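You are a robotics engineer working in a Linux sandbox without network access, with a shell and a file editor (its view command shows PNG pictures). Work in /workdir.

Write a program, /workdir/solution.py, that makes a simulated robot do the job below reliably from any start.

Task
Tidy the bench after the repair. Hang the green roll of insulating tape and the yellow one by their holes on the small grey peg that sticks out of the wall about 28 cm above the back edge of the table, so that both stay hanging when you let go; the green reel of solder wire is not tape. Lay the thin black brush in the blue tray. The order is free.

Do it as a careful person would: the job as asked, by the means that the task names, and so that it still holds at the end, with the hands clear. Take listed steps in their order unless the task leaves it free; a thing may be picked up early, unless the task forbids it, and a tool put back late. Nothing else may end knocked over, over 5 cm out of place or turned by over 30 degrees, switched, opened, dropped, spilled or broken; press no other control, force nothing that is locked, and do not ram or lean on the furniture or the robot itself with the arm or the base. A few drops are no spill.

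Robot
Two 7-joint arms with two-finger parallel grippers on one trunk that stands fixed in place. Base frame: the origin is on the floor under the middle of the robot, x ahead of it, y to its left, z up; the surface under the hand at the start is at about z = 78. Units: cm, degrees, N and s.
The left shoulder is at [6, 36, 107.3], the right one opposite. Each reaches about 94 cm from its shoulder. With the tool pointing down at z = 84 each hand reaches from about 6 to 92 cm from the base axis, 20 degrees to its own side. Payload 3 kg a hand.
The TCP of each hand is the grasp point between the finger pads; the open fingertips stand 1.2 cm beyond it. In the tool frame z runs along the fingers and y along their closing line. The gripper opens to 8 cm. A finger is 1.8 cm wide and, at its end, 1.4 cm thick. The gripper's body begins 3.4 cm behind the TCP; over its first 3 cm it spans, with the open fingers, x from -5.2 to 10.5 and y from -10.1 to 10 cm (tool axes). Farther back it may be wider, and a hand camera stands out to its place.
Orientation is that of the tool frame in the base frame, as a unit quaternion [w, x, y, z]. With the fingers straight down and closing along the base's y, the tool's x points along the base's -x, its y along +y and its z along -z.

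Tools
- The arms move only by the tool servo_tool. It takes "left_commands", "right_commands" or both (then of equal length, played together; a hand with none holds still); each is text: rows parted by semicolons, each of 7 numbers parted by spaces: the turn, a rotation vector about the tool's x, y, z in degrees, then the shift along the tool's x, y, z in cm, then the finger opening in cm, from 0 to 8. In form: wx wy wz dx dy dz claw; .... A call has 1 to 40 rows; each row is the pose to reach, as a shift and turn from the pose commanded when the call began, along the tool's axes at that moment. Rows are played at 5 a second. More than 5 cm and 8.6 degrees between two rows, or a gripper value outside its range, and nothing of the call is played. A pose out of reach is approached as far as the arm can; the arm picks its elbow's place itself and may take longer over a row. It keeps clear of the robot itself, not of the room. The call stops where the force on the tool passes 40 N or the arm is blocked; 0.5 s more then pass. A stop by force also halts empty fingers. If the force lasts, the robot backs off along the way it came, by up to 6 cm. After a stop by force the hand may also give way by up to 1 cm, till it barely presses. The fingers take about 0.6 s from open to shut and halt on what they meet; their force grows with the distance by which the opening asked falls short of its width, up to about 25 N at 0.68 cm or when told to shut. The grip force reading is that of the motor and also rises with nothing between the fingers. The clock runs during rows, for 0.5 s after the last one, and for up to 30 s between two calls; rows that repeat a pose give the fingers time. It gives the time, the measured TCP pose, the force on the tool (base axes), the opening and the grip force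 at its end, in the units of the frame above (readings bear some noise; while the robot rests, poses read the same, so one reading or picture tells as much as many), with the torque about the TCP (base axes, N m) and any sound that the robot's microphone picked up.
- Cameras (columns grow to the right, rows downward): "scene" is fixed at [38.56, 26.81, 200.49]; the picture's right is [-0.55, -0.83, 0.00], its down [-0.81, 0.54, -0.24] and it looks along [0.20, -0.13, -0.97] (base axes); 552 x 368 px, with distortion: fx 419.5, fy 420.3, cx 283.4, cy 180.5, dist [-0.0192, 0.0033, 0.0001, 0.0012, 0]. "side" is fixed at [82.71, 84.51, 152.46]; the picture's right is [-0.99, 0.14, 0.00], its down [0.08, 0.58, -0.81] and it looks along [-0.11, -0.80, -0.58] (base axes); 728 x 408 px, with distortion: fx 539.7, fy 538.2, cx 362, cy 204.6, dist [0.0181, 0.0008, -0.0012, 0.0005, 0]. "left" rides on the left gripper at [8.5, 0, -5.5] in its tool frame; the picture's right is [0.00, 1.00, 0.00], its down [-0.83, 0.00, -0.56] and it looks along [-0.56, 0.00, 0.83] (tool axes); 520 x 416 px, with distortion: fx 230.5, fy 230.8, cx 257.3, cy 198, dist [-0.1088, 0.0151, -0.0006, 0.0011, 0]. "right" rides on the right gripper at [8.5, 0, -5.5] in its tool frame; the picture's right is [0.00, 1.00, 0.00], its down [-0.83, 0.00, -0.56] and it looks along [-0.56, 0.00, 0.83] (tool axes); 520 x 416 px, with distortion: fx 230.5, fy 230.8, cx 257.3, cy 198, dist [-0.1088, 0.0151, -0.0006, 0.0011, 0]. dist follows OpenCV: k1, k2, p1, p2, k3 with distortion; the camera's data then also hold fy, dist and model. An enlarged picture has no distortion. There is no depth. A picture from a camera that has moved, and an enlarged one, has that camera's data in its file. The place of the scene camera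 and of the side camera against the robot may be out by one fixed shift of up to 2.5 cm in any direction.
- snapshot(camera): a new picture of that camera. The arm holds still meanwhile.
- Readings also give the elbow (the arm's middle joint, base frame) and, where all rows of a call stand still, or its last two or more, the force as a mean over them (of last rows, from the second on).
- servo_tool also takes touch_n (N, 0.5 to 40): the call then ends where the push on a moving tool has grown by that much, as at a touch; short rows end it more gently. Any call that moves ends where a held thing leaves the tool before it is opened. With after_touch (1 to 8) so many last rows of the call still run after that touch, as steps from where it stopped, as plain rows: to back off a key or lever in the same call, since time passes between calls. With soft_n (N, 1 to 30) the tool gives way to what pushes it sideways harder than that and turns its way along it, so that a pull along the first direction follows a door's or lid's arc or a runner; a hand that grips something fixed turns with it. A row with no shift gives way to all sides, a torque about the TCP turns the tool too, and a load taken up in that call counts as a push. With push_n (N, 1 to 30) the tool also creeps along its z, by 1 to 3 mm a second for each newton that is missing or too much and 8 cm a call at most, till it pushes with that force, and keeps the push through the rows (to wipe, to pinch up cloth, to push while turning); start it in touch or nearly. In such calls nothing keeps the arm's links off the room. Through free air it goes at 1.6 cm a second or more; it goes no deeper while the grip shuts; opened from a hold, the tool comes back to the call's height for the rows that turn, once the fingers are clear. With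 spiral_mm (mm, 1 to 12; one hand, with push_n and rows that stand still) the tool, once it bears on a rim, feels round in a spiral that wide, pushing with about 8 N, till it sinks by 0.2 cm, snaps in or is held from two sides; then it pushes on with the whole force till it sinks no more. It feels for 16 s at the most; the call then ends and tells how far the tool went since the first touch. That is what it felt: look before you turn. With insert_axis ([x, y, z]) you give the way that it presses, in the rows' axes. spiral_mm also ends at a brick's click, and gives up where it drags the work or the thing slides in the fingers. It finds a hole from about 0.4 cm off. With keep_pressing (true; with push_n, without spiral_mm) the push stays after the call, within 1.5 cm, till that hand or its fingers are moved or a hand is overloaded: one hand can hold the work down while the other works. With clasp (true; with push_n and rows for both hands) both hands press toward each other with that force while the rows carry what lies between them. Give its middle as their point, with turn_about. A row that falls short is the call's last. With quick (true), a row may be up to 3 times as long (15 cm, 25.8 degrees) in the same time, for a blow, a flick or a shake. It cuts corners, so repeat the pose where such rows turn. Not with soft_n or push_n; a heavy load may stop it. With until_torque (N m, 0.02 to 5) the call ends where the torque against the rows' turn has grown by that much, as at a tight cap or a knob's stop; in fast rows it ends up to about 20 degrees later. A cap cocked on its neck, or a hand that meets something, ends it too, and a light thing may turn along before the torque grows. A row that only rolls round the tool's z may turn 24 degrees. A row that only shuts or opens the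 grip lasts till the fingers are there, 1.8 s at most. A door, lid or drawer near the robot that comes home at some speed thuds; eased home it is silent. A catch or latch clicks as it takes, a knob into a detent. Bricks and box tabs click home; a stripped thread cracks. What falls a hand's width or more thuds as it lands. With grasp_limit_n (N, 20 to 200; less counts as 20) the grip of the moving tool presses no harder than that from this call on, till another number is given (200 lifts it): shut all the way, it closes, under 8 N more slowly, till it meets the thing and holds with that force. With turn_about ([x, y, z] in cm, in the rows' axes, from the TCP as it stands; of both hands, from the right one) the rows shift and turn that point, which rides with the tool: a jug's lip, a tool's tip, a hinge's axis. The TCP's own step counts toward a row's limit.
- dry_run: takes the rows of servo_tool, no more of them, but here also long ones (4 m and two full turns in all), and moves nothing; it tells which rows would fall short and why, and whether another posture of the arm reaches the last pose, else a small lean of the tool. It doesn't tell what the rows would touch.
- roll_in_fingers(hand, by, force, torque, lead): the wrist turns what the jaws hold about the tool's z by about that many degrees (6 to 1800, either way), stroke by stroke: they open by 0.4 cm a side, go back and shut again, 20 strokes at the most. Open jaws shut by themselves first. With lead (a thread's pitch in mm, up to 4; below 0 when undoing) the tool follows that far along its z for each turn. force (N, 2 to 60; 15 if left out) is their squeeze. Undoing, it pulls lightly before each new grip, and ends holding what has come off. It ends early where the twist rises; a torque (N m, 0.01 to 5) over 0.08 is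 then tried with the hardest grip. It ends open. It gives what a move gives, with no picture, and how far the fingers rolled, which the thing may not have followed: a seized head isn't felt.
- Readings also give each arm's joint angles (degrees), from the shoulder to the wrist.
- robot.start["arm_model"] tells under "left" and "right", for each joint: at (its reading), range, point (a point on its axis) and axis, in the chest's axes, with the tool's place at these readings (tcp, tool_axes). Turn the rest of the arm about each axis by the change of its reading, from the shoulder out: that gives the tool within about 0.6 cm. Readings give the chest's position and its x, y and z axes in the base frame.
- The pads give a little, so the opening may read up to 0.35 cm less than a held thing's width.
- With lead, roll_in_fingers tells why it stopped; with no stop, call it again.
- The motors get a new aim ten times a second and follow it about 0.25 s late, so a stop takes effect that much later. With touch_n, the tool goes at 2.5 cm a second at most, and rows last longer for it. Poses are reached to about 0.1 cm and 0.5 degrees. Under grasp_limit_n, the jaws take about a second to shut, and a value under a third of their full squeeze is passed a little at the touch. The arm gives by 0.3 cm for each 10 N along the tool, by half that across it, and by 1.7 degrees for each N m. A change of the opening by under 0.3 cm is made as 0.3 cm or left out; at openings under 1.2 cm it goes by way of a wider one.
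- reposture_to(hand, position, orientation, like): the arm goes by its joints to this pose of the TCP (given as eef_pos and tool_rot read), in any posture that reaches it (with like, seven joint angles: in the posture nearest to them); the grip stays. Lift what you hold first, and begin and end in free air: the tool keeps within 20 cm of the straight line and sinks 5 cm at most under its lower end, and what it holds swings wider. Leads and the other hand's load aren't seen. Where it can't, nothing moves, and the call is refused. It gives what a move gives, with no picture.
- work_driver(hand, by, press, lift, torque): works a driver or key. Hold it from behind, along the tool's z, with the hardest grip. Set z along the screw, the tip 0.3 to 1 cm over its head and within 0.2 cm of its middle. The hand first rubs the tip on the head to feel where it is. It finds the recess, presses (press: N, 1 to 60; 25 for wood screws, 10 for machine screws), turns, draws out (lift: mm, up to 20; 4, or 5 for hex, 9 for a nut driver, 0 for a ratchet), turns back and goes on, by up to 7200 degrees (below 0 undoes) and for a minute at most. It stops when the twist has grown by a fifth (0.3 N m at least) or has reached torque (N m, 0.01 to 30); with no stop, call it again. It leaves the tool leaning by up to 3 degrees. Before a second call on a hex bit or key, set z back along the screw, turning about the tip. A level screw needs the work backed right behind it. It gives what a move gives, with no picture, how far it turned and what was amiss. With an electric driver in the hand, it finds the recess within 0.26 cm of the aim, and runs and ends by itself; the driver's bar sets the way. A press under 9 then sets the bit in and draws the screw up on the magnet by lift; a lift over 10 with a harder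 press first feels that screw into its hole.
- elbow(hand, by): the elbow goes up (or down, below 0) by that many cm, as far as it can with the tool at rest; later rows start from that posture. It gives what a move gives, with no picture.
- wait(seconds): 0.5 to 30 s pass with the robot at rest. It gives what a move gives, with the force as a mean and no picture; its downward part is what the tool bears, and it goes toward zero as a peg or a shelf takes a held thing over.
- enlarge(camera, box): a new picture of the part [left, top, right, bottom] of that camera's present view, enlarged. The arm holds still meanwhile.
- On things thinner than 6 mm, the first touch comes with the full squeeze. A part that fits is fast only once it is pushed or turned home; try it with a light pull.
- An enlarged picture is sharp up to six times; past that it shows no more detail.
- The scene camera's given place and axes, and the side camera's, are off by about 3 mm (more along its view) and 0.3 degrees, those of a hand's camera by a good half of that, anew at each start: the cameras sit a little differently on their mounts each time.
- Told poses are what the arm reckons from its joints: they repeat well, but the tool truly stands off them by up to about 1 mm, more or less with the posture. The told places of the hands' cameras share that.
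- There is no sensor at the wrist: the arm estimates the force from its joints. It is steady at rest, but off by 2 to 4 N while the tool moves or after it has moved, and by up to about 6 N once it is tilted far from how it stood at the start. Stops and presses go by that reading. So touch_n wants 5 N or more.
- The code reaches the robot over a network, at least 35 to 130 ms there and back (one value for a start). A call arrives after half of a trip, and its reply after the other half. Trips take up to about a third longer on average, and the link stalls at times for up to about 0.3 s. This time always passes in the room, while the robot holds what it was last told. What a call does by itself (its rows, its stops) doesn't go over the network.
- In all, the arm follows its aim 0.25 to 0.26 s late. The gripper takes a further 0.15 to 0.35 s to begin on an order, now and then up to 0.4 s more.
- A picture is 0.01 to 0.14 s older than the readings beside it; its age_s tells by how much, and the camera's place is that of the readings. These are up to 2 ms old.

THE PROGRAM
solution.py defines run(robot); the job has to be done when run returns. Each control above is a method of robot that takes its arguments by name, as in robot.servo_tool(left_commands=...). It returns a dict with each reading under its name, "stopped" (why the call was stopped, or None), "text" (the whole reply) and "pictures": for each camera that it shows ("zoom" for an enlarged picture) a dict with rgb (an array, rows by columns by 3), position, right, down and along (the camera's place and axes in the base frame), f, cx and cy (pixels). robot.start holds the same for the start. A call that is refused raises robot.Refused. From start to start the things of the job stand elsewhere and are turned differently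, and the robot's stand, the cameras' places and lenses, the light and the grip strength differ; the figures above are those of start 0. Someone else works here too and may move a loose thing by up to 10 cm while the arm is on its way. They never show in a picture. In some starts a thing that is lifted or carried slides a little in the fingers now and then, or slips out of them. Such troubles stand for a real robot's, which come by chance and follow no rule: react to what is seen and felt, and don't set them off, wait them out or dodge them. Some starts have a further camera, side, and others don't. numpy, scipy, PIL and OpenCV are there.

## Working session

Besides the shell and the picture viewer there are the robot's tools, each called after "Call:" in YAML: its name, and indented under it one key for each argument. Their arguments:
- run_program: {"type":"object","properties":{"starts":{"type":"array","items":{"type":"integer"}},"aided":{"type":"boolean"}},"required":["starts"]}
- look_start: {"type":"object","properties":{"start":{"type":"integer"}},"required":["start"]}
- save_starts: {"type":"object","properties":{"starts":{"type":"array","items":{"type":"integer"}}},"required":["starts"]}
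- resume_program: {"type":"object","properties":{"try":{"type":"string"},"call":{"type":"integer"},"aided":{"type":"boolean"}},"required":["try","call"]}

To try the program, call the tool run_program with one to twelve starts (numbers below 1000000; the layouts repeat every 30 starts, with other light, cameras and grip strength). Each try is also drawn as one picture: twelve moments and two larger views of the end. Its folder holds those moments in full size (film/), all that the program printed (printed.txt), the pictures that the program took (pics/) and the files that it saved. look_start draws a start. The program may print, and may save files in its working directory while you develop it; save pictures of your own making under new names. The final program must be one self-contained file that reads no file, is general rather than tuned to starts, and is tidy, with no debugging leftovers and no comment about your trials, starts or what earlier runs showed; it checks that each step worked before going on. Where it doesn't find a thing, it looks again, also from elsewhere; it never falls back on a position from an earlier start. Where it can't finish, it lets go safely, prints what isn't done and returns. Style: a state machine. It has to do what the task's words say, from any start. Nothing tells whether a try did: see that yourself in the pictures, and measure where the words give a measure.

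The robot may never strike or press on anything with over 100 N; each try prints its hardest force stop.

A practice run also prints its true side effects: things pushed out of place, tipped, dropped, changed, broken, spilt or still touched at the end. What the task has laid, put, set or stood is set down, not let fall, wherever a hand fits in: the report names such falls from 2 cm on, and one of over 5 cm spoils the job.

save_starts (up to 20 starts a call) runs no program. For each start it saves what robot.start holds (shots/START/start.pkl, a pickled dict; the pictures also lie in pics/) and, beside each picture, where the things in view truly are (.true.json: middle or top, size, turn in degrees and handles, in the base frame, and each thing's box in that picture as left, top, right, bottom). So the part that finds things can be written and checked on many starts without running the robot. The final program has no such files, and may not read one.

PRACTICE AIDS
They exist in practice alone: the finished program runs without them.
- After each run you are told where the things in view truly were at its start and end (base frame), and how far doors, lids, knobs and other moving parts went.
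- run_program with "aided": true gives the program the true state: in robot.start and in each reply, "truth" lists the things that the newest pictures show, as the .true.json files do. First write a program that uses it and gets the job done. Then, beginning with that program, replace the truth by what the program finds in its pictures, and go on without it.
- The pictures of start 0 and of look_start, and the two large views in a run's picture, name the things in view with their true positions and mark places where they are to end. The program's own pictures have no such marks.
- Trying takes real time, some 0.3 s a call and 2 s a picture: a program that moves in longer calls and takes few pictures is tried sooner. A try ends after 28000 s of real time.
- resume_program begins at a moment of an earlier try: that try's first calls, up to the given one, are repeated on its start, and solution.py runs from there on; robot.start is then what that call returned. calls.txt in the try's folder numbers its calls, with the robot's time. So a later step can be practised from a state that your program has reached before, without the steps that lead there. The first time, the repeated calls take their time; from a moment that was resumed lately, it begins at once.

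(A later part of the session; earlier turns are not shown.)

Call:
run_program:
  starts: [1,2,3,4,5,6,7,8]
  aided: true

```text
start 1: the program ran to its end; ended at 120 s after 90 calls; force stops 0; side effects: none; picture: runs/005_start1/film.png
truly, at the start (base frame, cm): insulating tape middle [74.5, 16.5, 78.9], turned -90.0 degrees; tape peg top [101.0, 25.0, 106.5], turned -90.0 degrees; insulating tape middle [66.5, 16.0, 78.9], turned -90.0 degrees; anti-static brush middle [32.0, 12.9, 78.7], turned -30.0 degrees; parts tray top [32.0, -37.0, 78.3], turned 0.0 degrees; yellow and red screwdriver middle [58.8, -9.3, 80.8], turned -75.0 degrees; remote list key middle [52.3, -9.8, 79.7], slid to -0.0 (shut 0.0, open 0.1); remote number seven key middle [53.4, -9.7, 79.7], slid to -0.0 (shut 0.0, open 0.1); remote number four key middle [54.6, -9.5, 79.7], slid to -0.0 (shut 0.0, open 0.1); remote number zero key middle [52.5, -11.4, 79.7], slid to -0.0 (shut 0.0, open 0.1); remote number eight key middle [53.6, -11.2, 79.7], slid to -0.0 (shut 0.0, open 0.1); remote number one key middle [55.7, -9.4, 79.7], slid to -0.0 (shut 0.0, open 0.1); remote number five key middle [54.7, -11.1, 79.7], slid to -0.0 (shut 0.0, open 0.1); remote number two key middle [55.9, -11.0, 79.7], slid to -0.0 (shut 0.0, open 0.1); remote last key middle [52.7, -13.0, 79.7], slid to -0.0 (shut 0.0, open 0.1); remote number nine key middle [53.8, -12.8, 79.7], slid to -0.0 (shut 0.0, open 0.1)
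truly, at the end (base frame, cm): insulating tape middle [102.5, 25.0, 104.7], turned -19.0 degrees; tape peg top [101.0, 25.0, 106.5], turned -90.0 degrees; insulating tape middle [100.4, 24.9, 104.9], turned 65.0 degrees; anti-static brush middle [38.0, -37.1, 79.1], turned -90.0 degrees; parts tray top [32.0, -37.0, 78.3], turned 0.0 degrees; triple-a cell middle [61.2, 16.5, 78.9], turned -90.0 degrees; triple-a cell middle [59.5, 16.5, 78.9], turned -90.0 degrees; cell dish middle [59.5, 16.5, 78.7], turned -90.0 degrees; triple-a cell middle [57.8, 16.5, 78.9], turned -90.0 degrees; label printer key middle [84.3, 12.8, 80.2], slid to -0.0 (shut 0.0, open 0.2); cell tester slider middle [52.3, 19.3, 80.7], slid to -0.0 (shut 0.0, open 0.4); heating plate cord middle [82.0, 27.1, 78.8]; label printer middle [87.2, 15.0, 81.1], turned -90.0 degrees; steel shield plate middle [56.7, 5.6, 78.0], turned -90.0 degrees; tablet middle [75.1, -0.7, 78.6], turned -73.0 degrees; old phone screen middle [66.4, -0.6, 78.2], turned -158.0 degrees
truly, parts that move: remote list key slides from 0 (shut) to 1 (open) mm: -0 at the start, -0 to -0 on the way, -0 at the end; remote number seven key slides from 0 (shut) to 1 (open) mm: -0 at the start, -0 to -0 on the way, -0 at the end; remote number four key slides from 0 (shut) to 1 (open) mm: -0 at the start, -0 to -0 on the way, -0 at the end; remote number zero key slides from 0 (shut) to 1 (open) mm: -0 at the start, -0 to -0 on the way, -0 at the end; remote number eight key slides from 0 (shut) to 1 (open) mm: -0 at the start, -0 to -0 on the way, -0 at the end; remote number one key slides from 0 (shut) to 1 (open) mm: -0 at the start, -0 to -0 on the way, -0 at the end; remote number five key slides from 0 (shut) to 1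 (open) mm: -0 at the start, -0 to -0 on the way, -0 at the end; remote number two key slides from 0 (shut) to 1 (open) mm: -0 at the start, -0 to -0 on the way, -0 at the end

start 2: the program ran to its end; ended at 80 s after 60 calls; force stops 0; side effects: none; picture: runs/005_start2/film.png
truly, at the start (base frame, cm): insulating tape middle [74.5, 21.5, 78.9], turned -90.0 degrees; tape peg top [101.0, 30.0, 106.5], turned -90.0 degrees; insulating tape middle [66.5, 21.0, 78.9], turned -90.0 degrees; anti-static brush middle [30.3, -11.9, 78.7], turned -13.0 degrees; parts tray top [32.0, -32.0, 78.3], turned 0.0 degrees; heating plate middle [56.0, 38.5, 81.5], turned -90.0 degrees; cell tester slider middle [52.3, 24.4, 80.7], slid to -0.0 (shut 0.0, open 0.4); heating plate dial middle [48.6, 32.3, 81.1], turned to 0.0 degrees (shut 0.0, open 270.0); spray bottle trigger middle [92.5, 45.7, 100.5], turned to -0.0 degrees (shut 0.0, open 20.0); triple-a cell middle [59.5, 21.5, 78.9], turned -90.0 degrees; triple-a cell middle [61.2, 21.5, 78.9], turned -90.0 degrees; triple-a cell middle [57.8, 21.5, 78.9], turned -90.0 degrees; cell dish middle [59.5, 21.5, 78.7], turned -90.0 degrees; cell tester middle [50.5, 21.5, 79.4], turned -90.0 degrees; yellow and red screwdriver middle [58.8, -4.3, 80.8], turned -75.0 degrees; press crank middle [81.5, 54.9, 90.2], turned to 0.0 degrees (shut 0.0, open 1440.0)
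truly, at the end (base frame, cm): insulating tape middle [102.4, 30.0, 104.7], turned -25.0 degrees; tape peg top [101.0, 30.0, 106.5], turned -90.0 degrees; insulating tape middle [100.3, 30.0, 104.9], turned 70.0 degrees; anti-static brush middle [38.0, -38.2, 81.0], turned -90.0 degrees; parts tray top [32.0, -32.0, 78.3], turned 0.0 degrees; triple-a cell middle [61.2, 21.5, 78.9], turned -90.0 degrees; triple-a cell middle [59.5, 21.5, 78.9], turned -90.0 degrees; cell dish middle [59.5, 21.5, 78.7], turned -90.0 degrees; triple-a cell middle [57.8, 21.5, 78.9], turned -90.0 degrees; label printer key middle [84.3, 17.8, 80.2], slid to -0.0 (shut 0.0, open 0.2); cell tester slider middle [52.3, 24.4, 80.7], slid to -0.0 (shut 0.0, open 0.4); heating plate cord middle [82.0, 32.2, 78.8]; label printer middle [87.2, 20.0, 81.1], turned -90.0 degrees; tablet middle [75.1, 4.3, 78.6], turned -73.0 degrees; old phone screen middle [66.4, 4.5, 78.2], turned -158.0 degrees; steel shield plate middle [56.7, 10.7, 78.0], turned -90.0 degrees
truly, parts that move: cell tester slider slides from 0 (shut) to 4 (open) mm: -0 at the start, -0 to -0 on the way, -0 at the end; heating plate dial turns from 0 (shut) to 270 (open) degrees: 0 at the start, 0 to 0 on the way, 0 at the end; spray bottle trigger turns from 0 (shut) to 20 (open) degrees: -0 at the start, -0 to -0 on the way, -0 at the end; press crank turns from 0 (shut) to 1440 (open) degrees: 0 at the start, 0 to 0 on the way, 0 at the end; remote last key slides from 0 (shut) to 1 (open) mm: -0 at the start, -0 to -0 on the way, -0 at the end; remote number zero key slides from 0 (shut) to 1 (open) mm: -0 at the start, -0 to -0 on the way, -0 at the end; remote list key slides from 0 (shut) to 1 (open) mm: -0 at the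 start, -0 to -0 on the way, -0 at the end; remote number nine key slides from 0 (shut) to 1 (open) mm: -0 at the start, -0 to -0 on the way, -0 at the end

start 3: the program ran to its end; ended at 83 s after 60 calls; force stops 0; side effects: none; picture: runs/005_start3/film.png
truly, at the start (base frame, cm): insulating tape middle [74.5, 21.5, 78.9], turned -90.0 degrees; tape peg top [101.0, 30.0, 106.5], turned -90.0 degrees; insulating tape middle [66.5, 21.0, 78.9], turned -90.0 degrees; anti-static brush middle [29.7, -8.5, 78.7], turned 19.0 degrees; parts tray top [32.0, -32.0, 78.3], turned 0.0 degrees; heating plate middle [56.0, 38.5, 81.5], turned -90.0 degrees; heating plate dial middle [48.6, 32.3, 81.1], turned to 0.0 degrees (shut 0.0, open 270.0); cell tester slider middle [52.3, 24.4, 80.7], slid to -0.0 (shut 0.0, open 0.4); yellow and red screwdriver middle [58.8, -4.3, 80.8], turned -75.0 degrees; remote number three key middle [56.0, -7.6, 79.7], slid to -0.0 (shut 0.0, open 0.1); remote channel down key middle [58.5, -7.2, 79.7], slid to -0.0 (shut 0.0, open 0.1); remote number six key middle [54.9, -7.7, 79.7], slid to -0.0 (shut 0.0, open 0.1); remote number nine key middle [53.8, -7.8, 79.7], slid to -0.0 (shut 0.0, open 0.1); remote exit key middle [61.5, -7.2, 79.7], slid to -0.0 (shut 0.0, open 0.1); remote last key middle [52.7, -8.0, 79.7], slid to -0.0 (shut 0.0, open 0.1); remote number two key middle [55.9, -6.0, 79.7], slid to -0.0 (shut 0.0, open 0.1)
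truly, at the end (base frame, cm): insulating tape middle [102.7, 30.0, 104.7], turned -10.0 degrees; tape peg top [101.0, 30.0, 106.5], turned -90.0 degrees; insulating tape middle [100.6, 30.0, 104.9], turned 67.0 degrees; anti-static brush middle [37.9, -32.1, 79.1], turned 90.0 degrees; parts tray top [32.0, -32.0, 78.3], turned 0.0 degrees; triple-a cell middle [61.2, 21.5, 78.9], turned -90.0 degrees; triple-a cell middle [59.5, 21.5, 78.9], turned -90.0 degrees; cell dish middle [59.5, 21.5, 78.7], turned -90.0 degrees; triple-a cell middle [57.8, 21.5, 78.9], turned -90.0 degrees; label printer key middle [84.3, 17.8, 80.2], slid to -0.0 (shut 0.0, open 0.2); cell tester slider middle [52.3, 24.4, 80.7], slid to -0.0 (shut 0.0, open 0.4); heating plate cord middle [82.0, 32.2, 78.8]; label printer middle [87.2, 20.0, 81.1], turned -90.0 degrees; steel shield plate middle [56.7, 10.7, 78.0], turned -90.0 degrees; old phone screen middle [66.4, 4.5, 78.2], turned -158.0 degrees; tablet middle [75.1, 4.3, 78.6], turned -73.0 degrees
truly, parts that move: heating plate dial turns from 0 (shut) to 270 (open) degrees: 0 at the start, 0 to 0 on the way, 0 at the end; cell tester slider slides from 0 (shut) to 4 (open) mm: -0 at the start, -0 to -0 on the way, -0 at the end; remote number three key slides from 0 (shut) to 1 (open) mm: -0 at the start, -0 to -0 on the way, -0 at the end; remote channel down key slides from 0 (shut) to 1 (open) mm: -0 at the start, -0 to -0 on the way, -0 at the end; remote number six key slides from 0 (shut) to 1 (open) mm: -0 at the start, -0 to -0 on the way, -0 at the end; remote number nine key slides from 0 (shut) to 1 (open) mm: -0 at the start, -0 to -0 on the way, -0 at the end; remote exit key slides from 0 (shut) to 1 (open)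 mm: -0 at the start, -0 to -0 on the way, -0 at the end; remote last key slides from 0 (shut) to 1 (open) mm: -0 at the start, -0 to -0 on the way, -0 at the end

start 4: the program ran to its end; ended at 122 s after 89 calls; force stops 0; side effects: none; picture: runs/005_start4/film.png
truly, at the start (base frame, cm): insulating tape middle [74.5, 26.5, 78.9], turned -90.0 degrees; tape peg top [101.0, 35.0, 106.5], turned -90.0 degrees; insulating tape middle [66.5, 26.0, 78.9], turned -90.0 degrees; anti-static brush middle [21.1, 12.3, 78.7], turned 83.0 degrees; parts tray top [32.0, -27.0, 78.3], turned 0.0 degrees; heating plate dial middle [48.6, 37.3, 81.1], turned to 0.0 degrees (shut 0.0, open 270.0); heating plate middle [56.0, 43.5, 81.5], turned -90.0 degrees; cell tester slider middle [52.3, 29.4, 80.7], slid to -0.0 (shut 0.0, open 0.4); yellow and red screwdriver middle [58.8, 0.7, 80.8], turned -75.0 degrees; remote number six key middle [54.9, -2.7, 79.7], slid to -0.0 (shut 0.0, open 0.1); remote number nine key middle [53.8, -2.8, 79.7], slid to -0.0 (shut 0.0, open 0.1); remote last key middle [52.7, -3.0, 79.7], slid to -0.0 (shut 0.0, open 0.1); remote channel down key middle [58.5, -2.2, 79.7], slid to -0.0 (shut 0.0, open 0.1); remote number five key middle [54.7, -1.1, 79.7], slid to -0.0 (shut 0.0, open 0.1); remote number eight key middle [53.6, -1.2, 79.7], slid to -0.0 (shut 0.0, open 0.1); remote number zero key middle [52.5, -1.4, 79.7], slid to -0.0 (shut 0.0, open 0.1)
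truly, at the end (base frame, cm): insulating tape middle [102.4, 35.0, 104.7], turned 1.0 degrees; tape peg top [101.0, 35.0, 106.5], turned -90.0 degrees; insulating tape middle [100.3, 35.0, 104.9], turned 74.0 degrees; anti-static brush middle [21.1, 12.3, 78.7], turned 83.0 degrees; parts tray top [32.0, -27.0, 78.3], turned 0.0 degrees; triple-a cell middle [61.2, 26.5, 78.9], turned -90.0 degrees; triple-a cell middle [59.5, 26.5, 78.9], turned -90.0 degrees; cell dish middle [59.5, 26.5, 78.7], turned -90.0 degrees; triple-a cell middle [57.8, 26.5, 78.9], turned -90.0 degrees; label printer key middle [84.3, 22.8, 80.2], slid to -0.0 (shut 0.0, open 0.2); cell tester slider middle [52.3, 29.4, 80.7], slid to -0.0 (shut 0.0, open 0.4); heating plate cord middle [82.0, 37.2, 78.8]; label printer middle [87.2, 25.0, 81.1], turned -90.0 degrees; tablet middle [75.1, 9.3, 78.6], turned -73.0 degrees; old phone screen middle [66.4, 9.5, 78.2], turned -158.0 degrees; steel shield plate middle [56.7, 15.7, 78.0], turned -90.0 degrees
truly, parts that move: heating plate dial turns from 0 (shut) to 270 (open) degrees: 0 at the start, 0 to 0 on the way, 0 at the end; cell tester slider slides from 0 (shut) to 4 (open) mm: -0 at the start, -0 to -0 on the way, -0 at the end; remote number six key slides from 0 (shut) to 1 (open) mm: -0 at the start, -0 to -0 on the way, -0 at the end; remote number nine key slides from 0 (shut) to 1 (open) mm: -0 at the start, -0 to -0 on the way, -0 at the end; remote last key slides from 0 (shut) to 1 (open) mm: -0 at the start, -0 to -0 on the way, -0 at the end; remote channel down key slides from 0 (shut) to 1 (open) mm: -0 at the start, -0 to -0 on the way, -0 at the end; remote number five key slides from 0 (shut) to 1 (open) mm: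 -0 at the start, -0 to -0 on the way, -0 at the end; remote number eight key slides from 0 (shut) to 1 (open) mm: -0 at the start, -0 to -0 on the way, -0 at the end

start 5: the program ran to its end; ended at 79 s after 60 calls; force stops 0; side effects: none; picture: runs/005_start5/film.png
truly, at the start (base frame, cm): insulating tape middle [74.5, 26.5, 78.9], turned -90.0 degrees; tape peg top [101.0, 35.0, 106.5], turned -90.0 degrees; insulating tape middle [66.5, 26.0, 78.9], turned -90.0 degrees; anti-static brush middle [28.7, -1.6, 78.7], turned -100.0 degrees; parts tray top [32.0, -27.0, 78.3], turned 0.0 degrees; heating plate dial middle [48.6, 37.3, 81.1], turned to 0.0 degrees (shut 0.0, open 270.0); cell tester slider middle [52.3, 29.4, 80.7], slid to -0.0 (shut 0.0, open 0.4); heating plate middle [56.0, 43.5, 81.5], turned -90.0 degrees; cell tester middle [50.5, 26.5, 79.4], turned -90.0 degrees; triple-a cell middle [57.8, 26.5, 78.9], turned -90.0 degrees; triple-a cell middle [59.5, 26.5, 78.9], turned -90.0 degrees; triple-a cell middle [61.2, 26.5, 78.9], turned -90.0 degrees; cell dish middle [59.5, 26.5, 78.7], turned -90.0 degrees; remote last key middle [52.7, -3.0, 79.7], slid to -0.0 (shut 0.0, open 0.1); remote number zero key middle [52.5, -1.4, 79.7], slid to -0.0 (shut 0.0, open 0.1); remote list key middle [52.3, 0.2, 79.7], slid to -0.0 (shut 0.0, open 0.1)
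truly, at the end (base frame, cm): insulating tape middle [103.0, 35.0, 104.7], turned -10.0 degrees; tape peg top [101.0, 35.0, 106.5], turned -90.0 degrees; insulating tape middle [100.8, 35.0, 104.9], turned 77.0 degrees; anti-static brush middle [37.9, -27.1, 79.1], turned -90.0 degrees; parts tray top [32.0, -27.0, 78.3], turned 0.0 degrees; triple-a cell middle [61.2, 26.5, 78.9], turned -90.0 degrees; triple-a cell middle [59.5, 26.5, 78.9], turned -90.0 degrees; cell dish middle [59.5, 26.5, 78.7], turned -90.0 degrees; triple-a cell middle [57.8, 26.5, 78.9], turned -90.0 degrees; label printer key middle [84.3, 22.8, 80.2], slid to -0.0 (shut 0.0, open 0.2); cell tester slider middle [52.3, 29.4, 80.7], slid to -0.0 (shut 0.0, open 0.4); heating plate cord middle [82.0, 37.2, 78.8]; label printer middle [87.2, 25.0, 81.1], turned -90.0 degrees; steel shield plate middle [56.7, 15.7, 78.0], turned -90.0 degrees; old phone screen middle [66.4, 9.5, 78.2], turned -158.0 degrees; tablet middle [75.1, 9.3, 78.6], turned -73.0 degrees
truly, parts that move: heating plate dial turns from 0 (shut) to 270 (open) degrees: 0 at the start, 0 to 0 on the way, 0 at the end; cell tester slider slides from 0 (shut) to 4 (open) mm: -0 at the start, -0 to -0 on the way, -0 at the end; remote last key slides from 0 (shut) to 1 (open) mm: -0 at the start, -0 to -0 on the way, -0 at the end; remote number zero key slides from 0 (shut) to 1 (open) mm: -0 at the start, -0 to -0 on the way, -0 at the end; remote list key slides from 0 (shut) to 1 (open) mm: -0 at the start, -0 to -0 on the way, -0 at the end; remote number seven key slides from 0 (shut) to 1 (open) mm: -0 at the start, -0 to -0 on the way, -0 at the end; remote number eight key slides from 0 (shut) to 1 (open) mm: -0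 at the start, -0 to -0 on the way, -0 at the end; remote number nine key slides from 0 (shut) to 1 (open) mm: -0 at the start, -0 to -0 on the way, -0 at the end

start 6: the program ran to its end; ended at 84 s after 60 calls; force stops 0; side effects: none; picture: runs/005_start6/film.png
truly, at the start (base frame, cm): insulating tape middle [74.5, 21.5, 78.9], turned -90.0 degrees; tape peg top [101.0, 30.0, 106.5], turned -90.0 degrees; insulating tape middle [66.5, 21.0, 78.9], turned -90.0 degrees; anti-static brush middle [35.7, 12.8, 78.7], turned 115.0 degrees; parts tray top [32.0, -32.0, 78.3], turned 0.0 degrees; heating plate dial middle [48.6, 32.3, 81.1], turned to 0.0 degrees (shut 0.0, open 270.0); heating plate middle [56.0, 38.5, 81.5], turned -90.0 degrees; cell tester slider middle [52.3, 24.3, 80.7], slid to -0.0 (shut 0.0, open 0.4); remote list key middle [52.3, -4.8, 79.7], slid to -0.0 (shut 0.0, open 0.1); remote number zero key middle [52.5, -6.4, 79.7], slid to -0.0 (shut 0.0, open 0.1); remote number seven key middle [53.4, -4.7, 79.7], slid to -0.0 (shut 0.0, open 0.1); remote number eight key middle [53.6, -6.2, 79.7], slid to -0.0 (shut 0.0, open 0.1); remote last key middle [52.7, -8.0, 79.7], slid to -0.0 (shut 0.0, open 0.1); remote number nine key middle [53.8, -7.8, 79.7], slid to -0.0 (shut 0.0, open 0.1); yellow and red screwdriver middle [58.8, -4.3, 80.8], turned -75.0 degrees; cell tester middle [50.5, 21.5, 79.4], turned -90.0 degrees
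truly, at the end (base frame, cm): insulating tape middle [102.7, 29.9, 104.7], turned 26.0 degrees; tape peg top [101.0, 30.0, 106.5], turned -90.0 degrees; insulating tape middle [100.2, 30.0, 104.9], turned 72.0 degrees; anti-static brush middle [37.9, -25.1, 81.1], turned 90.0 degrees; parts tray top [32.0, -32.0, 78.3], turned 0.0 degrees; triple-a cell middle [61.2, 21.5, 78.9], turned -90.0 degrees; triple-a cell middle [59.5, 21.5, 78.9], turned -90.0 degrees; cell dish middle [59.5, 21.5, 78.7], turned -90.0 degrees; triple-a cell middle [57.8, 21.5, 78.9], turned -90.0 degrees; label printer key middle [84.3, 17.8, 80.2], slid to -0.0 (shut 0.0, open 0.2); cell tester slider middle [52.3, 24.3, 80.7], slid to -0.0 (shut 0.0, open 0.4); heating plate cord middle [82.0, 32.1, 78.8]; label printer middle [87.2, 20.0, 81.1], turned -90.0 degrees; steel shield plate middle [56.7, 10.6, 78.0], turned -90.0 degrees; old phone screen middle [66.4, 4.4, 78.2], turned -158.0 degrees; tablet middle [75.1, 4.3, 78.6], turned -73.0 degrees
truly, parts that move: heating plate dial turns from 0 (shut) to 270 (open) degrees: 0 at the start, 0 to 0 on the way, 0 at the end; cell tester slider slides from 0 (shut) to 4 (open) mm: -0 at the start, -0 to -0 on the way, -0 at the end; remote list key slides from 0 (shut) to 1 (open) mm: -0 at the start, -0 to -0 on the way, -0 at the end; remote number zero key slides from 0 (shut) to 1 (open) mm: -0 at the start, -0 to -0 on the way, -0 at the end; remote number seven key slides from 0 (shut) to 1 (open) mm: -0 at the start, -0 to -0 on the way, -0 at the end; remote number eight key slides from 0 (shut) to 1 (open) mm: -0 at the start, -0 to -0 on the way, -0 at the end; remote last key slides from 0 (shut) to 1 (open) mm: -0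 at the start, -0 to -0 on the way, -0 at the end; remote number nine key slides from 0 (shut) to 1 (open) mm: -0 at the start, -0 to -0 on the way, -0 at the end

start 7: the program ran to its end; ended at 83 s after 60 calls; force stops 0; side effects: none; picture: runs/005_start7/film.png
truly, at the start (base frame, cm): insulating tape middle [74.6, 17.4, 78.9], turned -82.0 degrees; tape peg top [101.0, 25.0, 106.5], turned -90.0 degrees; insulating tape middle [66.5, 16.0, 78.9], turned -90.0 degrees; anti-static brush middle [26.4, 12.1, 78.7], turned -178.0 degrees; parts tray top [32.0, -37.0, 78.3], turned 0.0 degrees; heating plate middle [56.0, 33.5, 81.5], turned -90.0 degrees; heating plate dial middle [48.6, 27.3, 81.1], turned to 0.0 degrees (shut 0.0, open 270.0); cell tester slider middle [52.3, 19.3, 80.7], slid to -0.0 (shut 0.0, open 0.4); ultrasonic bath lid middle [57.6, 65.0, 90.1], turned to -0.0 degrees (shut 0.0, open 105.0); press crank middle [81.5, 49.9, 90.2], turned to 0.0 degrees (shut 0.0, open 1440.0); spray bottle trigger middle [92.5, 40.6, 100.5], turned to -0.0 degrees (shut 0.0, open 20.0); yellow and red screwdriver middle [58.8, -9.3, 80.8], turned -75.0 degrees; cell tester middle [50.5, 16.5, 79.4], turned -90.0 degrees; triple-a cell middle [57.8, 16.5, 78.9], turned -90.0 degrees; green circuit board middle [49.5, 50.5, 78.1], turned -10.0 degrees; triple-a cell middle [59.5, 16.5, 78.9], turned -90.0 degrees
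truly, at the end (base frame, cm): insulating tape middle [102.5, 25.0, 104.7], turned 74.0 degrees; tape peg top [101.0, 25.0, 106.5], turned -90.0 degrees; insulating tape middle [100.3, 24.9, 104.9], turned 64.0 degrees; anti-static brush middle [37.5, -37.0, 79.1], turned -91.0 degrees; parts tray top [32.0, -37.0, 78.3], turned 0.0 degrees; triple-a cell middle [61.2, 16.5, 78.9], turned -90.0 degrees; triple-a cell middle [59.5, 16.5, 78.9], turned -90.0 degrees; cell dish middle [59.5, 16.5, 78.7], turned -90.0 degrees; triple-a cell middle [57.8, 16.5, 78.9], turned -90.0 degrees; label printer key middle [84.3, 12.8, 80.2], slid to -0.0 (shut 0.0, open 0.2); cell tester slider middle [52.3, 19.3, 80.7], slid to -0.0 (shut 0.0, open 0.4); heating plate cord middle [82.0, 27.1, 78.8]; label printer middle [87.2, 15.0, 81.1], turned -90.0 degrees; tablet middle [75.1, -0.7, 78.6], turned -73.0 degrees; old phone screen middle [66.4, -0.6, 78.2], turned -158.0 degrees; steel shield plate middle [56.7, 5.6, 78.0], turned -90.0 degrees
truly, parts that move: heating plate dial turns from 0 (shut) to 270 (open) degrees: 0 at the start, 0 to 0 on the way, 0 at the end; cell tester slider slides from 0 (shut) to 4 (open) mm: -0 at the start, -0 to -0 on the way, -0 at the end; ultrasonic bath lid turns from 0 (shut) to 105 (open) degrees: -0 at the start, -0 to -0 on the way, -0 at the end; press crank turns from 0 (shut) to 1440 (open) degrees: 0 at the start, 0 to 0 on the way, 0 at the end; spray bottle trigger turns from 0 (shut) to 20 (open) degrees: -0 at the start, -0 to -0 on the way, -0 at the end; remote list key slides from 0 (shut) to 1 (open) mm: -0 at the start, -0 to -0 on the way, -0 at the end; remote last key slides from 0 (shut) to 1 (open) mm: -0 at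 the start, -0 to -0 on the way, -0 at the end; remote number nine key slides from 0 (shut) to 1 (open) mm: -0 at the start, -0 to -0 on the way, -0 at the end

start 8: the program ran to its end; ended at 92 s after 71 calls; force stops 0; side effects: none; picture: runs/005_start8/film.png
truly, at the start (base frame, cm): insulating tape middle [74.5, 16.5, 78.9], turned -90.0 degrees; tape peg top [101.0, 25.0, 106.5], turned -90.0 degrees; insulating tape middle [66.5, 16.0, 78.9], turned -90.0 degrees; anti-static brush middle [28.6, 0.9, 78.7], turned 140.0 degrees; parts tray top [32.0, -37.0, 78.3], turned 0.0 degrees; heating plate dial middle [48.6, 27.3, 81.1], turned to 0.0 degrees (shut 0.0, open 270.0); heating plate middle [56.0, 33.5, 81.5], turned -90.0 degrees; yellow and red screwdriver middle [58.8, -9.3, 80.8], turned -75.0 degrees; cell tester slider middle [52.3, 19.4, 80.7], slid to -0.0 (shut 0.0, open 0.4); remote number three key middle [56.0, -12.6, 79.7], slid to -0.0 (shut 0.0, open 0.1); remote number two key middle [55.9, -11.0, 79.7], slid to -0.0 (shut 0.0, open 0.1); remote number six key middle [54.9, -12.7, 79.7], slid to -0.0 (shut 0.0, open 0.1); remote number five key middle [54.7, -11.1, 79.7], slid to -0.0 (shut 0.0, open 0.1); remote text key middle [57.3, -12.4, 79.7], slid to -0.0 (shut 0.0, open 0.1); remote number nine key middle [53.8, -12.8, 79.7], slid to -0.0 (shut 0.0, open 0.1); remote number eight key middle [53.6, -11.2, 79.7], slid to -0.0 (shut 0.0, open 0.1)
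truly, at the end (base frame, cm): insulating tape middle [102.4, 25.0, 104.7], turned 82.0 degrees; tape peg top [101.0, 25.0, 106.5], turned -90.0 degrees; insulating tape middle [100.2, 25.0, 104.9], turned 84.0 degrees; anti-static brush middle [37.9, -36.9, 79.1], turned 90.0 degrees; parts tray top [32.0, -37.0, 78.3], turned 0.0 degrees; triple-a cell middle [61.2, 16.5, 78.9], turned -90.0 degrees; triple-a cell middle [59.5, 16.5, 78.9], turned -90.0 degrees; cell dish middle [59.5, 16.5, 78.7], turned -90.0 degrees; triple-a cell middle [57.8, 16.5, 78.9], turned -90.0 degrees; label printer key middle [84.3, 12.8, 80.2], slid to -0.0 (shut 0.0, open 0.2); cell tester slider middle [52.3, 19.4, 80.7], slid to -0.0 (shut 0.0, open 0.4); heating plate cord middle [82.0, 27.2, 78.8]; label printer middle [87.2, 15.0, 81.1], turned -90.0 degrees; tablet middle [75.1, -0.7, 78.6], turned -73.0 degrees; old phone screen middle [66.4, -0.5, 78.2], turned -158.0 degrees; steel shield plate middle [56.7, 5.7, 78.0], turned -90.0 degrees
truly, parts that move: heating plate dial turns from 0 (shut) to 270 (open) degrees: 0 at the start, 0 to 0 on the way, 0 at the end; cell tester slider slides from 0 (shut) to 4 (open) mm: -0 at the start, -0 to -0 on the way, -0 at the end; remote number three key slides from 0 (shut) to 1 (open) mm: -0 at the start, -0 to -0 on the way, -0 at the end; remote number two key slides from 0 (shut) to 1 (open) mm: -0 at the start, -0 to -0 on the way, -0 at the end; remote number six key slides from 0 (shut) to 1 (open) mm: -0 at the start, -0 to -0 on the way, -0 at the end; remote number five key slides from 0 (shut) to 1 (open) mm: -0 at the start, -0 to -0 on the way, -0 at the end; remote text key slides from 0 (shut) to 1 (open) mm: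 -0 at the start, -0 to -0 on the way, -0 at the end; remote number nine key slides from 0 (shut) to 1 (open) mm: -0 at the start, -0 to -0 on the way, -0 at the end
```

```bash
cd /workdir; ls runs/005_start1; for s in 1 8; do echo == $s; cat runs/005_start$s/log.txt | sed -e "s/'insulating', //g; s/'anti-stati', //g" | cut -c1-230 | grep -v "None \[\]$" | head -40; done; for s in 2 6 4; do echo == $s; sed -e "s/('insulating', [^)]*), //g; s/'anti-stati', //g" runs/005_start$s/log.txt | head -14 | cut -c1-250; done
```

```text
calls.txt
film
film.png
log.txt
pics
printed.txt
solution.py
== 1
     truth [([74.5, 16.5, 78.9], -90.0, 0), ([66.5, 16.0, 78.9], -90.0, 0), ([32.0, 12.9, 78.7], -30.0, 0)]
     truth [([74.5, 16.5, 78.9], -90.0, 0), ([66.5, 16.0, 78.9], -90.0, 0), ([32.1, 12.9, 85.4], -30.0, 0)]
     truth [([74.5, 16.5, 78.9], -90.0, 0), ([66.5, 16.0, 78.9], -90.0, 0), ([32.0, 12.9, 85.4], -30.0, 0)]
     truth [([74.5, 16.5, 78.9], -90.0, 0), ([66.5, 16.0, 78.9], -90.0, 0), ([37.7, -37.1, 85.1], -90.0, 1)]
right 19.6 [ 37.9 -37.   79.8] [37.96, -37.01, 79.84] 0.9 28.7 [10.6, 5.7, -9.6, 168.8, 9.5, 5.6, 81.7] [0.1, 0.3, 5.4] stopped in row 7 (right hand): the force on the tool changed by as much as was asked; the commanded pose now l
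     truth [([74.5, 16.5, 78.9], -90.0, 0), ([66.5, 16.0, 78.9], -90.0, 0), ([37.9, -37.1, 79.1], -90.0, 0)]
     truth [([74.5, 16.5, 78.9], -90.0, 0), ([66.5, 16.0, 78.9], -90.0, 0), ([38.0, -37.1, 79.1], -90.0, 0)]
     truth [([74.5, 16.5, 79.0], -90.0, 0), ([66.5, 16.0, 78.9], -90.0, 0), ([38.0, -37.1, 79.1], -90.0, 0)]
     truth [([74.4, 16.5, 88.7], -89.0, 0), ([66.5, 16.0, 78.9], -90.0, 0), ([38.0, -37.1, 79.1], -90.0, 0)]
     truth [([74.4, 16.4, 80.1], -87.0, 4), ([66.5, 16.0, 78.9], -90.0, 0), ([38.0, -37.1, 79.1], -90.0, 0)]
left 39.9 [ 94.   25.  108.5] [74.57, 16.56, 91.32] 1.07 0.0 [11.3, 38.1, 5.6, 87.0, -4.1, 54.1, 7.7] [0.4, -0.6, 0.6] stopped in row 1 (left hand): the held thing left the tool; the commanded pose is now the measured one ['heard:
     truth [([74.4, 16.5, 78.9], -86.0, 0), ([66.5, 16.0, 78.9], -90.0, 0), ([38.0, -37.1, 79.1], -90.0, 0)]
     truth [([74.4, 16.5, 79.0], -86.0, 0), ([66.5, 16.0, 78.9], -90.0, 0), ([38.0, -37.1, 79.1], -90.0, 0)]
     truth [([74.4, 16.4, 90.3], -86.0, 0), ([66.5, 16.0, 78.9], -90.0, 0), ([38.0, -37.1, 79.1], -90.0, 0)]
     truth [([95.3, 24.8, 108.1], 38.0, 70), ([66.5, 16.0, 78.9], -90.0, 0), ([38.0, -37.1, 79.1], -90.0, 0)]
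     truth [([95.3, 24.9, 108.1], 38.0, 70), ([66.5, 16.0, 78.9], -90.0, 0), ([38.0, -37.1, 79.1], -90.0, 0)]
     truth [([100.6, 25.0, 105.5], 38.0, 70), ([66.5, 16.0, 78.9], -90.0, 0), ([38.0, -37.1, 79.1], -90.0, 0)]
     truth [([100.5, 24.8, 105.4], 39.0, 70), ([66.5, 16.0, 78.9], -90.0, 0), ([38.0, -37.1, 79.1], -90.0, 0)]
     truth [([101.9, 25.0, 104.7], -33.0, 86), ([66.5, 16.0, 78.9], -90.0, 0), ([38.0, -37.1, 79.1], -90.0, 0)]
     truth [([101.9, 25.0, 104.7], -33.0, 86), ([66.5, 15.9, 79.0], -90.0, 0), ([38.0, -37.1, 79.1], -90.0, 0)]
left 77.6 [66.5 16.  90.9] [66.43, 16.0, 90.91] 4.99 0.1 [20.4, 26.1, -2.2, 107.4, 1.4, 46.4, 5.5] [0.0, 0.4, -0.6] stopped in row 6 (left hand): the held thing left the tool; the commanded pose is now the measured one ['stopped i
     truth [([101.9, 25.0, 104.7], -33.0, 86), ([66.6, 16.1, 78.9], -87.0, 0), ([38.0, -37.1, 79.1], -90.0, 0)]
     truth [([101.9, 25.0, 104.7], -33.0, 86), ([75.1, 18.5, 78.9], -86.0, 0), ([38.0, -37.1, 79.1], -90.0, 0)]
     truth [([101.9, 25.0, 104.7], -33.0, 86), ([75.1, 18.5, 79.0], -86.0, 0), ([38.0, -37.1, 79.1], -90.0, 0)]
     truth [([101.9, 25.0, 104.7], -33.0, 86), ([75.1, 18.5, 90.2], -87.0, 0), ([38.0, -37.1, 79.1], -90.0, 0)]
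     truth [([101.9, 25.0, 104.7], -33.0, 86), ([75.0, 18.5, 90.2], -87.0, 0), ([38.0, -37.1, 79.1], -90.0, 0)]
     truth [([101.9, 25.0, 104.7], -33.0, 86), ([94.7, 25.0, 108.4], 39.0, 70), ([38.0, -37.1, 79.1], -90.0, 0)]
     truth [([101.9, 25.0, 104.7], -33.0, 86), ([94.6, 25.0, 108.4], 39.0, 71), ([38.0, -37.1, 79.1], -90.0, 0)]
     truth [([102.4, 25.0, 104.7], -23.0, 86), ([99.9, 24.9, 105.8], 40.0, 70), ([38.0, -37.1, 79.1], -90.0, 0)]
     truth [([102.4, 25.0, 104.7], -23.0, 86), ([99.8, 25.1, 105.6], 40.0, 70), ([38.0, -37.1, 79.1], -90.0, 0)]
     truth [([102.5, 25.0, 104.7], -19.0, 86), ([100.4, 24.9, 104.9], 65.0, 86), ([38.0, -37.1, 79.1], -90.0, 0)]
== 8
     truth [([74.5, 16.5, 78.9], -90.0, 0), ([66.5, 16.0, 78.9], -90.0, 0), ([28.6, 0.9, 78.7], 140.0, 0)]
     truth [([74.5, 16.5, 78.9], -90.0, 0), ([66.5, 16.0, 78.9], -90.0, 0), ([28.6, 0.9, 85.2], 140.0, 0)]
     truth [([74.5, 16.5, 78.9], -90.0, 0), ([66.5, 16.0, 78.9], -90.0, 0), ([37.7, -37.0, 85.2], 90.0, 0)]
right 18.1 [ 37.9 -37.   79.8] [37.9, -36.94, 79.83] 0.88 31.0 [4.6, 5.5, -4.9, 169.1, 5.2, 5.3, 85.1] [-0.2, 0.2, -1.2] stopped in row 7 (right hand): the force on the tool changed by as much as was asked; the commanded pose now 
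     truth [([74.5, 16.5, 78.9], -90.0, 0), ([66.5, 16.0, 78.9], -90.0, 0), ([37.9, -36.9, 79.1], 90.0, 0)]
     truth [([74.5, 16.4, 79.0], -90.0, 0), ([66.5, 16.0, 78.9], -90.0, 0), ([37.9, -36.9, 79.1], 90.0, 0)]
     truth [([74.5, 16.5, 90.2], -90.0, 0), ([66.5, 16.0, 78.9], -90.0, 0), ([37.9, -36.9, 79.1], 90.0, 0)]
     truth [([94.5, 25.0, 108.4], 37.0, 71), ([66.5, 16.0, 78.9], -90.0, 0), ([37.9, -36.9, 79.1], 90.0, 0)]
     truth [([94.5, 25.0, 108.4], 37.0, 70), ([66.5, 16.0, 78.9], -90.0, 0), ([37.9, -36.9, 79.1], 90.0, 0)]
     truth [([99.8, 25.2, 105.7], 37.0, 70), ([66.5, 16.0, 78.9], -90.0, 0), ([37.9, -36.9, 79.1], 90.0, 0)]
     truth [([99.9, 25.0, 105.4], 37.0, 70), ([66.5, 16.0, 78.9], -90.0, 0), ([37.9, -36.9, 79.1], 90.0, 0)]
     truth [([100.7, 25.0, 104.9], 77.0, 86), ([66.5, 16.0, 78.9], -90.0, 0), ([37.9, -36.9, 79.1], 90.0, 0)]
     truth [([100.7, 25.0, 104.9], 77.0, 86), ([66.5, 16.0, 79.0], -90.0, 0), ([37.9, -36.9, 79.1], 90.0, 0)]
     truth [([100.7, 25.0, 104.9], 77.0, 86), ([66.4, 16.0, 90.2], -90.0, 0), ([37.9, -36.9, 79.1], 90.0, 0)]
left 64.2 [ 94.   25.  108.5] [71.73, 17.36, 96.9] 0.0 20.0 [22.6, 24.0, -7.4, 104.7, 4.8, 39.8, 26.3] [0.5, -1.9, -1.0] stopped in row 5 (left hand): the held thing left the tool; the commanded pose is now the measured one ['hear
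     truth [([100.7, 25.0, 104.9], 77.0, 86), ([69.8, 16.9, 78.9], -70.0, 0), ([37.9, -36.9, 79.1], 90.0, 0)]
     truth [([100.7, 25.0, 104.9], 77.0, 86), ([69.8, 16.8, 79.0], -70.0, 0), ([37.9, -36.9, 79.1], 90.0, 0)]
     truth [([100.7, 25.0, 104.9], 77.0, 86), ([69.9, 16.9, 90.3], -70.0, 0), ([37.9, -36.9, 79.1], 90.0, 0)]
     truth [([100.7, 25.0, 104.9], 77.0, 86), ([94.5, 24.9, 108.4], 67.0, 70), ([37.9, -36.9, 79.1], 90.0, 0)]
     truth [([100.7, 25.0, 104.9], 77.0, 86), ([94.5, 24.9, 108.4], 66.0, 70), ([37.9, -36.9, 79.1], 90.0, 0)]
     truth [([102.3, 25.0, 104.7], 83.0, 86), ([99.6, 25.1, 105.6], 66.0, 70), ([37.9, -36.9, 79.1], 90.0, 0)]
     truth [([102.3, 25.0, 104.7], 83.0, 86), ([99.7, 25.1, 105.6], 66.0, 70), ([37.9, -36.9, 79.1], 90.0, 0)]
     truth [([102.4, 25.0, 104.7], 83.0, 86), ([99.8, 25.0, 105.5], 66.0, 70), ([37.9, -36.9, 79.1], 90.0, 0)]
     truth [([102.4, 25.0, 104.7], 82.0, 86), ([100.2, 25.0, 104.9], 84.0, 86), ([37.9, -36.9, 79.1], 90.0, 0)]
== 2
     truth [([30.3, -11.9, 78.7], -13.0, 0)]
right 3.0 [ 30.3 -11.9 103.7] [30.33, -11.99, 103.65] 8.0 0.0 [27.9, -31.2, 13.0, 152.5, 14.1, 66.3, 32.1] [2.1, 0.2, 0.7] None []
right 4.8 [ 30.3 -11.9  86.7] [30.18, -11.96, 86.74] 4.02 0.0 [22.7, -9.8, 24.9, 166.4, 10.9, 23.3, 49.9] [-0.5, 0.6, 0.0] None []
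right 8.3 [ 30.3 -11.9  79.4] [30.39, -11.83, 79.38] 4.02 0.1 [24.1, 9.4, 15.2, 164.0, -20.9, 7.4, 72.9] [2.1, -1.0, 1.3] None []
     truth [([36.3, -14.3, 78.7], -13.0, 0)]
jaws right 9.7 0.94 28.1 None []
     truth [([36.6, -13.1, 78.7], -12.0, 0)]
right 11.4 [ 30.3 -11.9  86. ] [30.3, -11.99, 86.02] 0.94 28.4 [20.6, -8.3, 26.9, 166.6, 10.5, 21.1, 50.4] [0.1, 1.3, -0.9] None []
     truth [([36.6, -13.3, 85.3], -12.0, 0)]
right 14.4 [ 37.9 -32.   86. ] [37.8, -32.0, 85.95] 0.94 27.9 [-8.6, -11.0, 18.7, 170.3, 10.8, 20.4, 89.8] [0.5, 0.7, 0.3] None []
     truth [([37.9, -38.5, 85.2], -89.0, 0)]
right 17.8 [ 37.9 -32.   79.8] [37.89, -31.93, 79.93] 0.94 28.4 [-10.3, 5.7, 13.7, 168.4, -13.5, 6.3, 106.8] [0.9, -0.5, 3.1] stopped in row 7 (right hand): the force on the tool changed by as much as was asked; the commanded pose now lies on the row
     truth [([38.0, -38.2, 81.0], -90.0, 15)]
jaws right 19.3 1.76 0.0 None []
== 6
     truth [([35.7, 12.8, 78.7], 115.0, 0)]
right 2.4 [ 35.7  12.8 103.7] [35.58, 12.82, 103.67] 8.01 0.1 [41.1, 9.2, 16.0, 111.5, 6.3, 65.4, 54.3] [0.6, -0.8, 0.5] None []
right 5.3 [35.7 12.8 86.7] [35.74, 12.89, 86.7] 3.99 0.1 [69.3, 21.8, -10.6, 122.8, 7.4, 35.7, 118.5] [-0.5, 1.2, 0.7] None []
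right 8.9 [35.7 12.8 79.4] [35.76, 12.69, 79.45] 3.99 0.1 [80.2, 32.7, -20.3, 121.1, 21.9, 29.7, 108.6] [-0.1, 1.2, 1.6] None []
     truth [([34.1, 19.6, 78.7], 115.0, 0)]
jaws right 10.3 0.93 37.5 None []
     truth [([32.7, 19.1, 78.7], 115.0, 1)]
right 11.9 [35.7 12.8 86. ] [35.7, 12.85, 85.95] 0.93 37.7 [83.3, 24.5, -24.3, 122.3, 16.5, 36.3, 112.4] [-1.1, 0.0, -1.2] None []
     truth [([32.7, 19.2, 85.2], 115.0, 1)]
right 15.6 [ 37.9 -32.   86. ] [37.99, -32.04, 86.01] 0.93 38.2 [46.2, -13.6, -46.6, 169.0, -26.0, 22.9, 114.5] [-1.4, 1.6, -1.3] None []
     truth [([38.0, -25.0, 85.3], 90.0, 0)]
right 19.3 [ 37.9 -32.   79.8] [37.94, -31.94, 79.95] 0.93 38.1 [53.3, 8.0, -36.2, 166.6, 37.1, 8.4, 70.7] [-0.6, -0.4, 2.1] stopped in row 7 (right hand): the force on the tool changed by as much as was asked; the commanded pose now lies on the row'
     truth [([37.9, -25.1, 81.1], 90.0, 15)]
jaws right 21.1 1.83 0.1 None []
== 4
     truth [([21.1, 12.3, 78.7], 83.0, 0)]
right 3.6 [ 21.1  12.3 103.7] [21.02, 12.25, 103.73] 8.01 0.1 [38.8, -3.7, 30.7, 127.0, 13.0, 60.4, 62.4] [2.6, -0.5, 0.9] None []
right 8.9 [21.1 12.3 86.7] [21.16, 12.29, 88.02] 3.99 0.1 [-29.1, -54.2, 99.9, 130.9, 67.3, 61.0, 118.9] [0.1, 1.7, 0.0] None []
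right 9.8 [21.1 12.3 79.4] [21.13, 12.3, 88.02] 3.99 0.1 [-29.1, -54.2, 99.9, 130.9, 67.3, 61.0, 118.8] [0.3, 1.5, -0.1] None []
jaws right 11.2 0.0 21.8 None []
jaws right 12.6 3.99 0.0 None []
right 13.5 [21.1 12.3 86.7] [21.13, 12.3, 88.02] 3.99 0.1 [-29.1, -54.2, 99.9, 130.9, 67.3, 61.0, 118.8] [0.2, 1.8, 0.0] None []
right 16.7 [ 21.1  12.3 103.7] [21.05, 12.32, 103.7] 8.01 0.1 [-19.0, -29.0, 81.2, 124.4, 39.8, 71.6, 42.5] [1.6, 2.3, 0.0] None []
right 20.2 [21.1 12.3 86.7] [21.17, 12.25, 88.03] 3.99 0.0 [-29.1, -53.8, 100.0, 131.0, 66.9, 60.7, 118.4] [1.7, 0.4, -0.2] None []
right 21.2 [21.1 12.3 79.4] [21.15, 12.25, 88.03] 3.99 0.1 [-29.1, -53.8, 100.0, 131.0, 66.9, 60.7, 118.3] [1.8, 0.5, -0.2] None []
jaws right 22.6 0.0 22.1 None []
jaws right 23.8 3.99 0.1 None []
right 24.6 [21.1 12.3 86.7] [21.16, 12.25, 88.03] 3.99 0.1 [-29.1, -53.8, 100.0, 131.0, 66.9, 60.7, 118.3] [1.6, 0.3, 0.0] None []
right 27.9 [ 21.1  12.3 103.7] [21.05, 12.31, 103.78] 8.01 0.1 [-18.8, -29.6, 80.9, 124.5, 40.0, 71.7, 42.6] [0.2, 1.7, -0.8] None []
```

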